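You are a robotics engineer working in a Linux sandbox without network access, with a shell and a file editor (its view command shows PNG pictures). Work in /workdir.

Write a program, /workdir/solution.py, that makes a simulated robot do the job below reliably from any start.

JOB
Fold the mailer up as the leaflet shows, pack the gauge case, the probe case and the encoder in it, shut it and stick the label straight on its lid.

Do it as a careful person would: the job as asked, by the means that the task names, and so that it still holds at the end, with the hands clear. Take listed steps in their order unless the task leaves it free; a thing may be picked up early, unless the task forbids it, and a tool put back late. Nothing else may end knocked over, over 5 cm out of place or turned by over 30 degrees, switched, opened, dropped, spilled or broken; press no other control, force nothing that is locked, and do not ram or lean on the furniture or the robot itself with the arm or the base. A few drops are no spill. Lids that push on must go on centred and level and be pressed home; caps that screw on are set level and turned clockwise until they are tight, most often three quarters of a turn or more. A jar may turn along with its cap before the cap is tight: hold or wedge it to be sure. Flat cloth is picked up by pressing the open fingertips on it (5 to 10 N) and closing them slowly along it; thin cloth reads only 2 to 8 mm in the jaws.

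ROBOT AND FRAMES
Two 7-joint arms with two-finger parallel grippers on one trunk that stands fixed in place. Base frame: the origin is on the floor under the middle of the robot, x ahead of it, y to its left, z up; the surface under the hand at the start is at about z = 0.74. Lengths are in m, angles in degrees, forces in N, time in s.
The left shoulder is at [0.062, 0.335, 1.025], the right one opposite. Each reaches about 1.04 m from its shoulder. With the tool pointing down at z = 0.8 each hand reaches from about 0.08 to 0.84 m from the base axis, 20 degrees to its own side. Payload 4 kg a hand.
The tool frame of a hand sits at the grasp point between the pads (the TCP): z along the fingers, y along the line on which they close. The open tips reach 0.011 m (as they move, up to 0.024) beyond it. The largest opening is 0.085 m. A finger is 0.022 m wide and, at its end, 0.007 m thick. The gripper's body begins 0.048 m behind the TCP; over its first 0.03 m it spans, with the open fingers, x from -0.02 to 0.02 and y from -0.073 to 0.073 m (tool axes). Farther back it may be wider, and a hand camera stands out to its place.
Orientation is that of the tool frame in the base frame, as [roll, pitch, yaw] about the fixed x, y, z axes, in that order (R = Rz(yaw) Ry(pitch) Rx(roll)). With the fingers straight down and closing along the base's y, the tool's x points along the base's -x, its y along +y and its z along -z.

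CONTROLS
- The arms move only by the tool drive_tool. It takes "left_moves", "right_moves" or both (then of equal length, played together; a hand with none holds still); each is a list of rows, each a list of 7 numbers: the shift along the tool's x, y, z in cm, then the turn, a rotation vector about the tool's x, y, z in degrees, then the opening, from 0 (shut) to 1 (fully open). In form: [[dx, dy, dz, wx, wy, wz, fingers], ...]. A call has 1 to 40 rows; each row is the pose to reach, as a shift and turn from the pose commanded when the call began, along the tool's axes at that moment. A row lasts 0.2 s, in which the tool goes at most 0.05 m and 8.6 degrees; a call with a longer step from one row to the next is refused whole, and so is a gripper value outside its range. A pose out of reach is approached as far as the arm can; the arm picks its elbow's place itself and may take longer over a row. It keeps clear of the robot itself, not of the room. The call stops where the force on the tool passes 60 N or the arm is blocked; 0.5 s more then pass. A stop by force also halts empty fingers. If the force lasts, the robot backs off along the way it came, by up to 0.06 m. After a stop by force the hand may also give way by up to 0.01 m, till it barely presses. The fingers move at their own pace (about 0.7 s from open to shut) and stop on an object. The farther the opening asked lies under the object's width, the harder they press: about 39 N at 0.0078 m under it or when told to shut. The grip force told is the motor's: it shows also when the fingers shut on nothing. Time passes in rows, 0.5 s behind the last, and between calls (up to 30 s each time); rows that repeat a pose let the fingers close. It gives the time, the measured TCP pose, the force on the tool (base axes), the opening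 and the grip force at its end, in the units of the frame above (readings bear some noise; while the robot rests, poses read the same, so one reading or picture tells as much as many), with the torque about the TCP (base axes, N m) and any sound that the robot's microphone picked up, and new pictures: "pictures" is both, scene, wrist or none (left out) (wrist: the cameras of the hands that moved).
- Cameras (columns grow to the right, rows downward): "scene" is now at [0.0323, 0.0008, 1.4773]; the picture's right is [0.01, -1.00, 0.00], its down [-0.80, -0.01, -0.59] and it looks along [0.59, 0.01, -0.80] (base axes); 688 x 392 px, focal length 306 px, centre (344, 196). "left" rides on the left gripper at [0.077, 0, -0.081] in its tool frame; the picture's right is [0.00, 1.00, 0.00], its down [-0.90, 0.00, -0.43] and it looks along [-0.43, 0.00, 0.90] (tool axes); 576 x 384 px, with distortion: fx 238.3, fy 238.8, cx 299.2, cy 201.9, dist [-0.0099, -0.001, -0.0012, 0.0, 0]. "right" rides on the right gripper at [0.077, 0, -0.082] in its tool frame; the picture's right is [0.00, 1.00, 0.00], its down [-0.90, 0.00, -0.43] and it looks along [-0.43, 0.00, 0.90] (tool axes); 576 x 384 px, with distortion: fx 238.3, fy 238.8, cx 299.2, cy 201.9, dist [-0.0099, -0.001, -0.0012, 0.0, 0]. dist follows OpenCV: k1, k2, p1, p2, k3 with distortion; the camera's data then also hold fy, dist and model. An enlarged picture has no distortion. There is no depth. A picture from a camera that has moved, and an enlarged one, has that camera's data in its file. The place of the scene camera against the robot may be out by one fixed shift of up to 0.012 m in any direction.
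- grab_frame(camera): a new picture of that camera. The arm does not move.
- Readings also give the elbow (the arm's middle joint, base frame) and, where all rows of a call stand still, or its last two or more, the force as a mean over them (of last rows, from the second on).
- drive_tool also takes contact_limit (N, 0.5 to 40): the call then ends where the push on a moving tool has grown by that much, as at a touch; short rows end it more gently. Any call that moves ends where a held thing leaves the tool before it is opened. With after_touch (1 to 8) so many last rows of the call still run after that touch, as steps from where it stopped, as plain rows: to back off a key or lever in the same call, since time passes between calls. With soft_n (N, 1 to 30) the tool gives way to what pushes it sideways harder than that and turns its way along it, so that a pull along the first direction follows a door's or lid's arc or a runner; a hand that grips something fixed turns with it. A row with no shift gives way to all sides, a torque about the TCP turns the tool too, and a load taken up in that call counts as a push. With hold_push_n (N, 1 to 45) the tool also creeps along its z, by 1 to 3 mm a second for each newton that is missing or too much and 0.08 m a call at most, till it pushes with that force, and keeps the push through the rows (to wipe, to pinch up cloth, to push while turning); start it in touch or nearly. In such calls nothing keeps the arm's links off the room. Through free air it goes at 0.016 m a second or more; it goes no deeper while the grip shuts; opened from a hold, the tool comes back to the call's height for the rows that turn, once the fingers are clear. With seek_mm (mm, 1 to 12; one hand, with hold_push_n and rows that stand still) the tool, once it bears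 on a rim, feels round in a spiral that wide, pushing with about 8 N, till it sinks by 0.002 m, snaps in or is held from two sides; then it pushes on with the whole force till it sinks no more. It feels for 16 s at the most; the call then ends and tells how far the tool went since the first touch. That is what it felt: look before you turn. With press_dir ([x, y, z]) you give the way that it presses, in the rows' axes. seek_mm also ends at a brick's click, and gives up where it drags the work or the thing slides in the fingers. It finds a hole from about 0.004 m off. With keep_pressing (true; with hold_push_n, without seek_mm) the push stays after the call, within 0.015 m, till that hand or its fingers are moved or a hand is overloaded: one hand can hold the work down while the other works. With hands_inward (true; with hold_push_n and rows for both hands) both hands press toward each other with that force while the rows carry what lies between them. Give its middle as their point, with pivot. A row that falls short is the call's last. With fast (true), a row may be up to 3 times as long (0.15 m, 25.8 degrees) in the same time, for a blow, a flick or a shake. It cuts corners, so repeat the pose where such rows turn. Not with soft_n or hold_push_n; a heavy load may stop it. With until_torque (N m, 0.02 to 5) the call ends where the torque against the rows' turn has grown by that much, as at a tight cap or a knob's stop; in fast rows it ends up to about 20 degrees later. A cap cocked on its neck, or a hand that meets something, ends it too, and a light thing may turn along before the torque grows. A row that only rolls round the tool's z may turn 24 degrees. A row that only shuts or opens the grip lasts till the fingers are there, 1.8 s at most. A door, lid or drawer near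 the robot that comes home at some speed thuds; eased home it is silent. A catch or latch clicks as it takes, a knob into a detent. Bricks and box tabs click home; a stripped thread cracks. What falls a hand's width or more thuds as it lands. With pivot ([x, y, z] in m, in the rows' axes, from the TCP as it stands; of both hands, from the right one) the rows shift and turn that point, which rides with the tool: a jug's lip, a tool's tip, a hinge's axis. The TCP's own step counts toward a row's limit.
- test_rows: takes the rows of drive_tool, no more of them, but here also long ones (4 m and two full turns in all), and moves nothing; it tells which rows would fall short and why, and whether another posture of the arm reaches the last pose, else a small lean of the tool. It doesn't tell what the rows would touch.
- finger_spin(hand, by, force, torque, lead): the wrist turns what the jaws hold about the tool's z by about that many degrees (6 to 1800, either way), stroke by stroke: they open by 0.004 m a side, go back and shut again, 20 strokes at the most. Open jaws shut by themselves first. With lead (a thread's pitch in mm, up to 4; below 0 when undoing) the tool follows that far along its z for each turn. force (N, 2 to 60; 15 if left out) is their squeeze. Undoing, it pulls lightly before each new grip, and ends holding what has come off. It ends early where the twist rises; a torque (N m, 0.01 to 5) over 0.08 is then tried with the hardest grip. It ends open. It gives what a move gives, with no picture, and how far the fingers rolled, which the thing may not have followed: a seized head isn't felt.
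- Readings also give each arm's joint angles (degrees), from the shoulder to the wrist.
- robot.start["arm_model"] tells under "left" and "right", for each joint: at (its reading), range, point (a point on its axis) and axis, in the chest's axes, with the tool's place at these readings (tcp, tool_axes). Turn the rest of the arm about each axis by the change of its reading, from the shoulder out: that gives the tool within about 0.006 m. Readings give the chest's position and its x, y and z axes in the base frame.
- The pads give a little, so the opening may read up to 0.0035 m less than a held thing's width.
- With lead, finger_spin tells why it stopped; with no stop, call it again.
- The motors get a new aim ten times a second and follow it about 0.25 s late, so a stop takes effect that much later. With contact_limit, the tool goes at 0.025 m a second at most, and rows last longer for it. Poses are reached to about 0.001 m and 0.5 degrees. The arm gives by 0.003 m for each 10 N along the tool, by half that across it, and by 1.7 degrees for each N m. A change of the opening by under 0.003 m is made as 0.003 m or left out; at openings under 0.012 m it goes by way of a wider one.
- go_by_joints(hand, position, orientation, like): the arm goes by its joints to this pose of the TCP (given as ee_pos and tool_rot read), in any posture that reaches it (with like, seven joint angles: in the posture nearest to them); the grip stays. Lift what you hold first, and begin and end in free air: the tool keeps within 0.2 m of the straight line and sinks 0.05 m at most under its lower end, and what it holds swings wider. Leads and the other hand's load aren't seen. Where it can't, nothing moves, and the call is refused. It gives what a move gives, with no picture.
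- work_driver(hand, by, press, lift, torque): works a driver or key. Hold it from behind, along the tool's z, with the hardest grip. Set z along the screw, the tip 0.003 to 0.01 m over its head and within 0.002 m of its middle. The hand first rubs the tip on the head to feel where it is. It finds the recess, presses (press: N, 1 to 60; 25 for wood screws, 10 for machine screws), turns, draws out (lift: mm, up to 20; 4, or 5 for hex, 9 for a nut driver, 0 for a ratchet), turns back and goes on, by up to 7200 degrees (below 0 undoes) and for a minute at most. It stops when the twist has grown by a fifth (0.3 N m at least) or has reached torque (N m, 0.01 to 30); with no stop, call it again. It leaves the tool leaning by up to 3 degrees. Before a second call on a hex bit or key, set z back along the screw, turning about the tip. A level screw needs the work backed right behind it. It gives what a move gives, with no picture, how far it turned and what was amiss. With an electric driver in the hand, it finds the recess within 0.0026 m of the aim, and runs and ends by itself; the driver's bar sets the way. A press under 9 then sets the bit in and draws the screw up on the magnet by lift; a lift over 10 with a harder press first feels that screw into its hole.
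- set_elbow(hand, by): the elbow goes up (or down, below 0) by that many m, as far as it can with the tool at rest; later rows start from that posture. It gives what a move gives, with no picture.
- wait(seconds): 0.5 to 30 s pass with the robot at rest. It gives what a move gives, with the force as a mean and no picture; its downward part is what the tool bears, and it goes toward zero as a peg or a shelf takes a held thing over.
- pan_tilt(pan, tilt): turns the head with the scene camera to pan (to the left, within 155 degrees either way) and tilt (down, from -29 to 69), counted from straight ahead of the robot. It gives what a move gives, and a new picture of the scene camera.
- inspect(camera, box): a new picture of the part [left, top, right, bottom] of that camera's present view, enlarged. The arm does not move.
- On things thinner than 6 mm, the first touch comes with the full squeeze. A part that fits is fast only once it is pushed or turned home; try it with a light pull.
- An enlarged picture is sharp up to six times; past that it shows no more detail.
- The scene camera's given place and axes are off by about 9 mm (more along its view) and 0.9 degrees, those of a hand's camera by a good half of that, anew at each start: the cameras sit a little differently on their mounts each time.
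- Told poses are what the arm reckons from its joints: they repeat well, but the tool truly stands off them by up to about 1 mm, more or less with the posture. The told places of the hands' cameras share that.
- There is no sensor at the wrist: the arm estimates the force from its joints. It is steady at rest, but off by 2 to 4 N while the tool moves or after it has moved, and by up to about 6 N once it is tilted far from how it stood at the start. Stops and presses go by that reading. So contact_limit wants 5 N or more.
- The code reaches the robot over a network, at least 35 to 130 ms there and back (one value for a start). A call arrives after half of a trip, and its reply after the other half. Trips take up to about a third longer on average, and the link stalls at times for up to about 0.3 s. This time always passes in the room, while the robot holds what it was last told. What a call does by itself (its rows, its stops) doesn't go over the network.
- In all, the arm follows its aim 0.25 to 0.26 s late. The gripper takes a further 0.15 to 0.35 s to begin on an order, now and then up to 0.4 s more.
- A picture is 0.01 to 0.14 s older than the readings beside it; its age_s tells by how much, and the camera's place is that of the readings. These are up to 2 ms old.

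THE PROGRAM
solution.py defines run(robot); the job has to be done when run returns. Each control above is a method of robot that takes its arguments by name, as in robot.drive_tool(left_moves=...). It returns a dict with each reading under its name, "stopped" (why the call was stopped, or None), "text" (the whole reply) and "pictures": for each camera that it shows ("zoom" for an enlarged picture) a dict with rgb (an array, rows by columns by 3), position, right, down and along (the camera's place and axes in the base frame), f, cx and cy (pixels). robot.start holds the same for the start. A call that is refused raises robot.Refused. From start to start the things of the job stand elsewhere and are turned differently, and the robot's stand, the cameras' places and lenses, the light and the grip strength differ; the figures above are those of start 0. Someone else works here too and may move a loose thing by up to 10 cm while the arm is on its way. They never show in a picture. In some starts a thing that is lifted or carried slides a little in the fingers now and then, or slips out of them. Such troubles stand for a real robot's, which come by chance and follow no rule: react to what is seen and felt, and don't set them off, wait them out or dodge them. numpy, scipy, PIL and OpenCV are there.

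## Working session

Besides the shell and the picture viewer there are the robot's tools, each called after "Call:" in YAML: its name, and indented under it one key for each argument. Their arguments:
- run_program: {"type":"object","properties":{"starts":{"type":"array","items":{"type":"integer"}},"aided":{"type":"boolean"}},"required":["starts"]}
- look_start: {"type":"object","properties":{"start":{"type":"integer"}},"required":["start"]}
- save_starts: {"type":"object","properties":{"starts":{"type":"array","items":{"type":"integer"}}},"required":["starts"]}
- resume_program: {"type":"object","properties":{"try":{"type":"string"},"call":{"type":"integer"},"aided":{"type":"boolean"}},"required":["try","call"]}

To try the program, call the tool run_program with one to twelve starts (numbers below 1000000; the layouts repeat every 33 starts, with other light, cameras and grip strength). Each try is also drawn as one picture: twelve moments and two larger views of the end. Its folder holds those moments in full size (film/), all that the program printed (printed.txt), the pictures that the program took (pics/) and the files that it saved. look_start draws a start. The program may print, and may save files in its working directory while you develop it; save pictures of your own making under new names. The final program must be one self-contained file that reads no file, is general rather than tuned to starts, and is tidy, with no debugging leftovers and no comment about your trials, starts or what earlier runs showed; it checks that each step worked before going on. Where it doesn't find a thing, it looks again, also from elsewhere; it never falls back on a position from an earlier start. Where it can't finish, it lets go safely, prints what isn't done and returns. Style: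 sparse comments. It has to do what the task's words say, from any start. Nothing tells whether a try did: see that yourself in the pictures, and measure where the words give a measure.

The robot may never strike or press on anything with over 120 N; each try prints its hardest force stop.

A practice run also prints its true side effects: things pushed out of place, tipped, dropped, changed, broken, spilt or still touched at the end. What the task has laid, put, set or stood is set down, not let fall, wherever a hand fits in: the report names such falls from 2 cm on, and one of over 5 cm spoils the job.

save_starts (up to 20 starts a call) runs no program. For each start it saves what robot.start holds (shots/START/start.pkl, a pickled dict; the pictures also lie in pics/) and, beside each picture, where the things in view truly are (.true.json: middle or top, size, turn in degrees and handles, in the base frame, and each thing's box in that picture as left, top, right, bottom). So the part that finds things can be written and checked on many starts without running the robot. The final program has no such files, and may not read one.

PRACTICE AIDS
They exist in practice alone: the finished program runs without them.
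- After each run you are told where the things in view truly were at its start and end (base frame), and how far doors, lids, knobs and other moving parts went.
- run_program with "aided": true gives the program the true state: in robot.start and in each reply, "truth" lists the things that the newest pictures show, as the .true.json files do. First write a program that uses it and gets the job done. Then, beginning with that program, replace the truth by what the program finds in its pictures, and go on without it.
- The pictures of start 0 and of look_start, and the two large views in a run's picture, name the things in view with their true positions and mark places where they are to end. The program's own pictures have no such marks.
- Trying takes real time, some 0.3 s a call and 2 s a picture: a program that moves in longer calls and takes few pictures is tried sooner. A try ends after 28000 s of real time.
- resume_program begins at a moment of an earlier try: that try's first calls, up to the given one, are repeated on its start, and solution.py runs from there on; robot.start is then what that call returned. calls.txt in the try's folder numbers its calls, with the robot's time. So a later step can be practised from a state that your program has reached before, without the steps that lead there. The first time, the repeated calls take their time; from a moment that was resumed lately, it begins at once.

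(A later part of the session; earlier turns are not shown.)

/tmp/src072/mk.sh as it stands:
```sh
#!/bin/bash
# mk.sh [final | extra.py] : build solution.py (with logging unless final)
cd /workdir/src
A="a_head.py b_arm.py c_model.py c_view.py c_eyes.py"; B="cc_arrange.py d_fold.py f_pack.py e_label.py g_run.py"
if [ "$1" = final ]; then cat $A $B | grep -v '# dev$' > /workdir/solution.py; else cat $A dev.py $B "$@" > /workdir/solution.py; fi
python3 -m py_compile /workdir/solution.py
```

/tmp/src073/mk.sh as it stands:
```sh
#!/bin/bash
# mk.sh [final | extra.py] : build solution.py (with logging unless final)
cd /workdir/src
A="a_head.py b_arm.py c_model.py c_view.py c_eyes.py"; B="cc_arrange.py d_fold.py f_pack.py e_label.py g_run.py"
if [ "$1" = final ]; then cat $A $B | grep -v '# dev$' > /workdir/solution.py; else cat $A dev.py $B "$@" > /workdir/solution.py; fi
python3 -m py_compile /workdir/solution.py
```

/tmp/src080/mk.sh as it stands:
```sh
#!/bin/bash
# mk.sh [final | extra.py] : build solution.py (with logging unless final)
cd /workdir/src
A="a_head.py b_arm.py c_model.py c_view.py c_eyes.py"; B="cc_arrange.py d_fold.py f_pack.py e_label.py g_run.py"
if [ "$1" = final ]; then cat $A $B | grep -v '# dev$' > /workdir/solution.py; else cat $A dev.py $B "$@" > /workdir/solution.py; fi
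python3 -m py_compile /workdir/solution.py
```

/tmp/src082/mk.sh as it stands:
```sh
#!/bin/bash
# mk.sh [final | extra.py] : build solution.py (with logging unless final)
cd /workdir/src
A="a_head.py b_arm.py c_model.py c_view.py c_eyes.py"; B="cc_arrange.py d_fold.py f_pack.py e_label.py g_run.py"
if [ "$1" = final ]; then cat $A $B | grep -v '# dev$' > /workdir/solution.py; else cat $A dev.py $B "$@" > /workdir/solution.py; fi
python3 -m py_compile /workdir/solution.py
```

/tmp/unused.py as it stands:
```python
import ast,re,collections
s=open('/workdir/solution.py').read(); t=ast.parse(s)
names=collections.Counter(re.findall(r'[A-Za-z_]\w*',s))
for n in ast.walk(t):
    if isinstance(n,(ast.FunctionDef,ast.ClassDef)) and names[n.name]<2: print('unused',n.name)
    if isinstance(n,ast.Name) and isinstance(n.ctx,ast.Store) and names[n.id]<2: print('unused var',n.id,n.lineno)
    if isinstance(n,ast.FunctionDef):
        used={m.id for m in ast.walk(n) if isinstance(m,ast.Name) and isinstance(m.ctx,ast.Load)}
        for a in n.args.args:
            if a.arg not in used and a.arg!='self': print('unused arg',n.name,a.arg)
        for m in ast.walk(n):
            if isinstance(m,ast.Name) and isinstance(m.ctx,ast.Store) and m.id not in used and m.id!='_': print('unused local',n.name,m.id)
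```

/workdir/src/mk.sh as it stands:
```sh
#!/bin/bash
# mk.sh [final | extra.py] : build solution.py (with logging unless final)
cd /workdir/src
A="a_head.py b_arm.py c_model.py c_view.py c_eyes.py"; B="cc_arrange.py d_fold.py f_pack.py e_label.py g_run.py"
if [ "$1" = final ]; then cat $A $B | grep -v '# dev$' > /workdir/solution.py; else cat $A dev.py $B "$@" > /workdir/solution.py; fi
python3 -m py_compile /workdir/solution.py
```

```bash
cd /workdir; src/mk.sh final; wc solution.py; python3 /tmp/unused.py; awk 'length>130' solution.py | head; grep -n -i -E "dev|TRACE|SHARES|truth|open\(|pickle|imwrite" solution.py; sed -n 1,420p solution.py
```

```text
 1701 10177 85759 solution.py
"""Fold a roll-end mailer, pack three things in it, shut it and label it.

Base-frame lengths are in metres. Lengths in the mailer's own frame are in millimetres:
X to its right, Y toward its lid, Z up from the table.
"""
import re
from collections import defaultdict
from contextlib import suppress

import cv2
import numpy as np
from scipy.optimize import least_squares
from scipy.spatial import cKDTree
from scipy.spatial.transform import Rotation

TABLE = 0.74
TIP = 24.0
X, Y, Z = np.eye(3)
HAND = {-1: 'left', 1: 'right'}
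ENDS = {-1: 'front', 1: 'back'}


class Failed(Exception):
    """A step that could not be completed."""


def sin(degrees):
    return np.sin(np.radians(degrees))


def cos(degrees):
    return np.cos(np.radians(degrees))


def unit(v):
    return np.asarray(v, float) / np.linalg.norm(v)


def wrap(degrees, period=360):
    return (degrees + period / 2) % period - period / 2


def heading(v):
    return np.degrees(np.arctan2(v[1], v[0]))


def turn(axis, degrees):
    return Rotation.from_rotvec(unit(axis) * degrees, degrees=True).as_matrix()


def aim(z, x):
    """Tool axes with the fingers along z and the camera's side toward x."""
    z = unit(z)
    y = unit(np.cross(z, x))
    return np.column_stack([np.cross(y, z), y, z])


def lean(x, y, camera):
    """Tool axes with the wrist leaning by x degrees toward +X and by y toward +Y."""
    return aim([-np.tan(np.radians(x)), -np.tan(np.radians(y)), -1], camera)


def tip_reach(gap):
    """How far the fingertips stand beyond the TCP at this opening, in mm."""
    return np.sqrt(57.5 ** 2 - (gap / 2 - 5.6) ** 2) - 33.2


def between(a, b, count):
    """count poses (position, axes, opening) that lead evenly from a to b."""
    swing = Rotation.from_matrix(a[1].T @ b[1]).as_rotvec()
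    return [(a[0] + (b[0] - a[0]) * t, a[1] @ Rotation.from_rotvec(swing * t).as_matrix(), a[2] + (b[2] - a[2]) * t)
            for t in np.arange(1, count + 1) / count]


def rows_needed(a, b, step, swing):
    angle = np.degrees(Rotation.from_matrix(a[1].T @ b[1]).magnitude())
    return max(1, int(np.ceil(max(np.linalg.norm(b[0] - a[0]) / step, angle / swing) - 1e-6)))


def densify(path, step=0.03, swing=10):
    poses = [path[0]]
    for pose in path[1:]:
        poses += between(poses[-1], pose, rows_needed(poses[-1], pose, step, swing))
    return poses


def shifted(pose, by=0, grip=None):
    return pose[0] + by, pose[1], pose[2] if grip is None else grip


class Chain:
    """Kinematics of one arm in the base frame, for choosing postures."""

    def __init__(self, start, hand):
        model = start['arm_model'][hand]
        chest, origin = np.array(start['chest axes']).T, np.array(start['chest position'])
        self.q0, self.limits = np.radians(model['at']), np.radians(model['range'])
        self.points = np.array(model['point']) @ chest.T + origin
        self.axes = np.array([unit(chest @ axis) for axis in model['axis']])
        self.tcp = chest @ model['tcp'] + origin
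        self.tool = Rotation.from_matrix(chest @ np.array(model['tool_axes']).T).as_matrix()
        self.shoulder = self.points[1]
        self.side = np.sign(self.shoulder[1])

    def forward(self, q):
        R, t = np.tile(np.eye(3), (len(q), 1, 1)), np.zeros((len(q), 3))
        points, axes = [], []
        for point, axis, change in zip(self.points, self.axes, (q - self.q0).T):
            points.append(R @ point + t)
            axes.append(R @ axis)
            R = R @ Rotation.from_rotvec(np.outer(change, axis)).as_matrix()
            t = points[-1] - R @ point
        return R @ self.tcp + t, R @ self.tool, np.stack(points, 1), np.stack(axes, 1)

    def solve(self, q, pose, rounds):
        for _ in range(rounds):
            p, R, points, axes = self.forward(q)
            error = np.hstack([pose[0] - p, 0.25 * Rotation.from_matrix(pose[1] @ R.transpose(0, 2, 1)).as_rotvec()])
            J = np.concatenate([np.cross(axes, p[:, None] - points), 0.25 * axes], 2)
            dq = (J @ np.linalg.solve(J.transpose(0, 2, 1) @ J + 1e-4 * np.eye(6), error[..., None]))[..., 0]
            q = q + dq / np.maximum(1, np.abs(dq).max(1, keepdims=True) / 0.4)
        p, R, points, _ = self.forward(q)
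        return q, np.linalg.norm(pose[0] - p, axis=1) + 0.1 * np.linalg.norm(R - pose[1], axis=(1, 2)), points[:, 3]

    def strain(self, q, elbow):
        """How near postures are to joint limits, a straight wrist or an awkward elbow."""
        def over(v):
            return np.maximum(v, 0) ** 2
        room = np.degrees(np.minimum(q - self.limits[:, 0], self.limits[:, 1] - q))
        out = elbow[:, 1] * self.side
        return ((2 * over(1 - room / [20, 20, 20, 20, 30, 10, 35]) + over(3 - room)).sum(1) + 2 * over(1 - np.abs(q[:, 5]) / 0.44)
                + over((out - (0.40 if self.side > 0 else 0.60)) / 0.04) + over((0.2 - out) / 0.05)
                + over((1.10 - elbow[:, 2]) / 0.06) + 0.1 * (q[:, 2] + 0.3) ** 2 + 0.02 * q[:, 4] ** 2)

    def track(self, q, path):
        """The worst strain along a path from each of the postures q, and the postures at its end."""
        worst = np.zeros(len(q))
        for pose in densify(path):
            q, miss, elbow = self.solve(q, pose, 3)
            worst = np.maximum(worst, self.strain(q, elbow) + 1000 * np.maximum(miss - 0.001, 0))
        return worst, q

    def postures(self, pose):
        swing = -self.side * np.radians(heading(pose[0] - self.shoulder))
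        q = np.array([[swing + 0.7 * w, 0.8, w, 1.4, a, b, c] for w in np.arange(-1.5, 1.1, 0.3)
                      for a, b in ((0, 1), (0, -1), (1.5, 1), (-1.5, 1)) for c in (-1.6, 1.6)])
        q, miss, _ = self.solve(q, pose, 20)
        q = wrap(q[miss < 0.002], 2 * np.pi)
        flipped = q * [1, 1, 1, 1, 1, -1, 1]
        flipped[:, [4, 6]] -= np.pi * np.sign(q[:, [4, 6]])
        q = np.vstack([q, flipped])
        return q[((q > self.limits[:, 0]) & (q < self.limits[:, 1])).all(1)]

    def best(self, path):
        """The least strain with which a path can be followed, and the posture to begin it in."""
        q = self.postures(path[0])
        if not len(q):
            return np.inf, None
        worst, _ = self.track(q, path)
        return worst.min(), q[worst.argmin()]

    def easiest(self, paths):
        """The first of these paths that can be followed with ease, or else the one with the least strain."""
        return min(paths, key=lambda path: max(self.best(path)[0], 2))

    def within_reach(self, pose):
        """The pose, moved level toward or away from the shoulder until the wrist reaches it."""
        arm = pose[0] - 0.31 * pose[1][:, 2] - self.shoulder
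        out, limits = np.hypot(*arm[:2]), np.sqrt(np.maximum(np.array([0.29, 0.69]) ** 2 - arm[2] ** 2, 0))
        return shifted(pose, (np.clip(out, *limits) - out) * unit(arm * [1, 1, 0]))

    def resting(self, pose):
        """The pose moved to where the arm has room to change its posture."""
        return self.within_reach((np.array([0.48, 0.28 * self.side, 1.06]) + 0.12 * pose[1][:, 2] * [1, 1, 0], *pose[1:]))


class Rig:
    """The robot, moved through absolute poses (position, axes, opening)."""

    # Balls (x, y, z, radius in mm, tool axes) that make up the hand and wrist behind the fingers.
    BODY = [(0, 45, -55, 28), (0, -45, -55, 28), (0, 0, -85, 32), (81, 0, -101, 25), (42, 0, -110, 25), (-35, 0, -105, 28),
            (45, 22, -155, 35), (45, -22, -155, 35), *((0, 0, z, 48) for z in range(-140, -321, -45))]

    def __init__(self, robot):
        self.robot = robot
        self.state = dict(robot.start)
        self.chain = {hand: Chain(robot.start, hand) for hand in HAND.values()}
        self.aimed = {hand: (*self.measured(hand), min(1.0, self.gap(hand) / 85)) for hand in HAND.values()}
        self.bearing, self.obstacles = {}, None
        self.clicks = 0

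    def measured(self, hand):
        angles = self.state[hand + '_tool_rot']
        return np.array(self.state[hand + '_ee_pos']), Rotation.from_euler('xyz', angles, degrees=True).as_matrix()

    def force(self, hand):
        return np.array(self.state[hand + '_wrist_force'])

    def gap(self, hand):
        return 1000 * self.state[hand + '_finger_gap']

    def free_hands(self):
        return [hand for hand in HAND.values() if hand not in self.bearing]

    def call(self, control, **arguments):
        reply = getattr(self.robot, control)(**arguments)
        self.state.update(reply)
        self.clicks += str(reply.get('heard')).count('click')
        return reply

    def resync(self, hand):
        self.aimed[hand] = (*self.measured(hand), self.aimed[hand][2])

    def recover(self, moved):
        """A stop leaves both hands aimed where they stand, so one that bore down has to press again."""
        for hand in HAND.values():
            self.resync(hand)
        for hand in set(self.bearing) - set(moved):
            self.press(hand, self.bearing[hand])

    def move(self, paths, step=0.03, swing=8.0, dwell=0, **options):
        """Play {hand: poses} together; returns why the motion was stopped, or None."""
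        rows = {hand: [self.aimed[hand]] for hand in paths}
        for keys in zip(*paths.values()):
            count = max(rows_needed(rows[hand][-1], key, step, swing) for hand, key in zip(paths, keys))
            for hand, key in zip(paths, keys):
                rows[hand] += between(rows[hand][-1], key, count)
        rows = {hand: poses[1:] + poses[-1:] * dwell for hand, poses in rows.items()}
        while any(rows.values()):
            for hand, poses in rows.items():
                p0, R0, _ = self.aimed[hand]
                options[hand + '_moves'] = [
                    [*(100 * R0.T @ (p - p0)).tolist(), *Rotation.from_matrix(R0.T @ R).as_rotvec(degrees=True).tolist(),
                     float(np.clip(grip, 0, 1))] for p, R, grip in poses[:40]]
            stopped = self.call('drive_tool', **options)['stopped']
            slipped = stopped and 'left the tool' in stopped and re.search(r'row (\d+)', stopped)
            done = max(1, int(slipped.group(1))) if slipped else 40
            for hand, poses in rows.items():
                self.aimed[hand], rows[hand] = poses[:done][-1], poses[done:]
            if stopped:
                self.recover(paths)
            if stopped and not slipped:
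                return stopped
            for hand, poses in rows.items():
                if poses and rows_needed(self.aimed[hand], poses[0], 0.049, 8.5) > 1:
                    return 'fell short'
        return None

    def go(self, hand, *path, **options):
        return self.move({hand: path}, **options)

    def grip(self, hand, opening, dwell=1):
        self.go(hand, shifted(self.aimed[hand], grip=opening), dwell=dwell)

    def raised(self, hand, pose, height):
        return self.chain[hand].within_reach(shifted(pose, max(0, height - pose[0][2]) * Z))

    def from_rest(self, hand, path, height):
        """A path with the way to it from the resting place, over this height."""
        top = self.raised(hand, path[0], height)
        return [self.chain[hand].resting(top), top, *path]

    def balls(self, route):
        """The middles and radii of the hand's balls, all along a route."""
        for position, axes, opening in densify(route, 0.02):
            fingers = [(0, side * (42 * opening + out), z, 18) for side in HAND for out, z in ((0, 8), (8, -20))]
            balls = np.array(self.BODY + fingers) / 1000
            yield position + balls[:, :3] @ axes.T, balls[:, 3]

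    def passes(self, route):
        """Whether the hand keeps off the obstacles on a route, or at least comes no nearer than at its ends."""
        if self.obstacles is None:
            return True
        gaps = [(self.obstacles.query(middles)[0] - radii).min() for middles, radii in self.balls(route)]
        return min(gaps) > min(0.012, gaps[0] - 0.002, gaps[-1] - 0.002)

    def leftmost(self, route):
        return max((middles[:, 1] + radii).max() for middles, radii in self.balls(route))

    def effort(self, hand, route):
        """The worst strain on a route from where the hand stands, and the posture at its end."""
        worst, q = self.chain[hand].track(np.radians([self.state[hand + '_joint angles']]), [self.aimed[hand], *route])
        return worst[0], q[0]

    def approach(self, hand, path, height=0.93, slack=0.5):
        """Bring the hand from above to the first pose of a path, in a posture that suits all of it."""
        chain, now = self.chain[hand], self.aimed[hand]
        least, _ = chain.best(path)
        if least > 30:
            raise Failed(f'the {hand} arm cannot reach its work')
        for height in height + np.array([0, 0.06, 0.12, 0.18]):
            up, top = self.raised(hand, now, height), self.raised(hand, path[0], height)
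            for route in self.routes(up, top):
                if self.passes(route) and self.effort(hand, [*route, *path])[0] < least + slack:
                    return self.travel(hand, *route, path[0])
            if self.passes([up, chain.resting(up)]) and self.passes([chain.resting(top), top]):
                break
        path = self.from_rest(hand, path, height)
        cost, q = chain.best(path)
        if cost > 30:
            raise Failed(f'the {hand} arm cannot reach its work')
        self.make_room(hand, up, q)
        self.take_posture(hand, q)
        self.travel(hand, *path[:3])

    def make_room(self, hand, up, q):
        """Rise, and go to a place from which the joints can swing into this posture clear of the mailer and the wall."""
        chain = self.chain[hand]

        def risk(route):
            strain, start = self.effort(hand, route)
            positions, axes, joints, _ = chain.forward(np.linspace(start, q, 12))
            swing = [(*pose, up[2]) for pose in zip(positions, axes)]
            beyond = max(self.leftmost(swing) - 0.50, joints[:, 3, 1].max() - 0.43, 0)
            return not self.passes(route + swing), max(strain, 1) + 100 * beyond

        rests = [chain.resting((up[0], turn(Z, yaw) @ up[1], up[2])) for yaw in (0, -40, 40, -80, 80)]
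        routes = [[up, shifted(rest, -inward * chain.side * Y)] for inward in (0, 0.05) for rest in rests]
        self.travel(hand, *min(routes, key=risk))

    def take_posture(self, hand, q, halvings=3):
        position, axes = (part[0] for part in self.chain[hand].forward(q[None])[:2])
        try:
            self.call('go_by_joints', hand=hand, position=position.tolist(), like=np.degrees(q).tolist(),
                      orientation=Rotation.from_matrix(axes).as_euler('xyz', degrees=True).tolist())
        except self.robot.Refused:
            if not halvings:
                raise Failed(f'the {hand} arm cannot change its posture')
            self.take_posture(hand, (q + np.radians(self.state[hand + '_joint angles'])) / 2, halvings - 1)
            self.take_posture(hand, q, halvings - 1)
        self.resync(hand)

    @staticmethod
    def routes(up, top):
        """Ways from one raised pose to another, with the wrist turning either way round."""
        yield [up, top]
        twist = wrap(heading(top[1][:, 0]) - heading(up[1][:, 0]))
        twist -= 360 * np.sign(twist)
        if abs(twist) < 280:
            tilt = Rotation.from_matrix(top[1].T @ turn(Z, twist) @ up[1]).as_rotvec()
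            yield [up, *((up[0] + (top[0] - up[0]) * t,
                          turn(Z, twist * (t - 1)) @ top[1] @ Rotation.from_rotvec(tilt * (1 - t)).as_matrix(), top[2])
                         for t in (0.25, 0.5, 0.75)), top]

    def travel(self, hand, *path):
        """Move through free air, and make sure that the hand got there."""
        for tolerance in (0.003, 0.006, 0.006):
            stopped = self.go(hand, *path, step=0.045)
            misses = [np.linalg.norm(self.measured(hand)[0] - pose[0]) for pose in path]
            if not stopped and misses[-1] < tolerance:
                return
            if stopped and 'blocked' not in stopped:
                break
            self.resync(hand)
            self.draw_elbow_in(hand)
            path = path[np.argmin(misses) if stopped else -1:]
        raise Failed(f'the {hand} arm did not get through ({stopped})')

    def draw_elbow_in(self, hand='left'):
        """Keep the left elbow away from the room's wall."""
        if self.state[hand + '_elbow'][1] > 0.39:
            self.call('set_elbow', hand=hand, by=0.2)

    def stand_clear(self, *hands):
        """Take hands up and aside, out of the scene camera's view."""
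        for hand in hands or self.free_hands():
            now, place = self.aimed[hand], np.array([0.42, 0.36 * self.chain[hand].side, 1.10])
            if np.linalg.norm(now[0] - place) > 0.01:
                yaws = wrap(heading(now[1][:, 0]) + np.array([0, -30, 30, -60, 60, -90, 90]))
                poses = [(place, lean(0, 0, turn(Z, yaw) @ X), now[2]) for yaw in yaws if abs(yaw) < 118]
                easiest = min(poses, key=lambda pose: round(self.effort(hand, [self.raised(hand, now, 0.95), pose])[0]))
                self.approach(hand, [easiest], 0.95, slack=2)
                self.draw_elbow_in(hand)

    def downward(self, hand):
        """The way to drive a hand for a plumb push. The slant makes up for the way the arm gives."""
        return 0.27 * unit((self.chain[hand].shoulder - self.aimed[hand][0]) * [1, 1, 0]) - Z

    def press(self, hand, newtons, deepest=0.028):
        """Bear down from where the hand touches; returns the shift that it took."""
        slant, depth = self.downward(hand), 0
        more = min((newtons - max(0, self.force(hand)[2])) / 2200, deepest)
        while more > 0.001 and not self.go(hand, shifted(self.aimed[hand], more * slant), step=0.005):
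            depth += more
            more = min((newtons - self.force(hand)[2]) / 1800, deepest - depth)
        return depth * slant

    def ease(self, hand, lift=0.0):
        """Take the pressure off a hand."""
        self.bearing.pop(hand, None)
        self.go(hand, (self.measured(hand)[0] + lift * Z, *self.aimed[hand][1:]), step=0.01)


class Panel:
    """A flap of the mailer: a point on its crease, and unit vectors outward, along the crease and to its inner face."""

    def __init__(self, origin, out, side, normal):
        self.origin, self.out, self.side, self.normal = origin, out, side, normal

    def at(self, out, side=0.0, normal=0.0):
        return self.origin + out * self.out + side * self.side + normal * self.normal

    def next(self, length, fold):
        return Panel(self.at(length), self.out * cos(fold) + self.normal * sin(fold), self.side,
                     self.normal * cos(fold) - self.out * sin(fold))

    def beside(self, width, fold):
        return Panel(self.origin, self.side, self.out, self.normal).next(width, fold)

    def behind(self, out, side, axes):
        """Where the shut fingertips are when they touch the outer face there."""
        return self.at(out, side, -1.5 - np.abs(self.normal @ axes[:, :2]) @ [11, 7.5])

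    def slab(self, shape):
        """The corners of the panel's two faces."""
        shape = np.array(shape, float)
        return np.array([self.at(shape[:, :1], shape[:, 1:], face) for face in (-1.5, 1.5)])


def wall(end, fold, side=1):
```

```bash
cd /workdir; cp solution.py /tmp/solution084.py; cp -r src /tmp/src084; md5sum solution.py
```

```text
38fe9b7a1e92a58ee867c3c6cb2cedc7  solution.py
```

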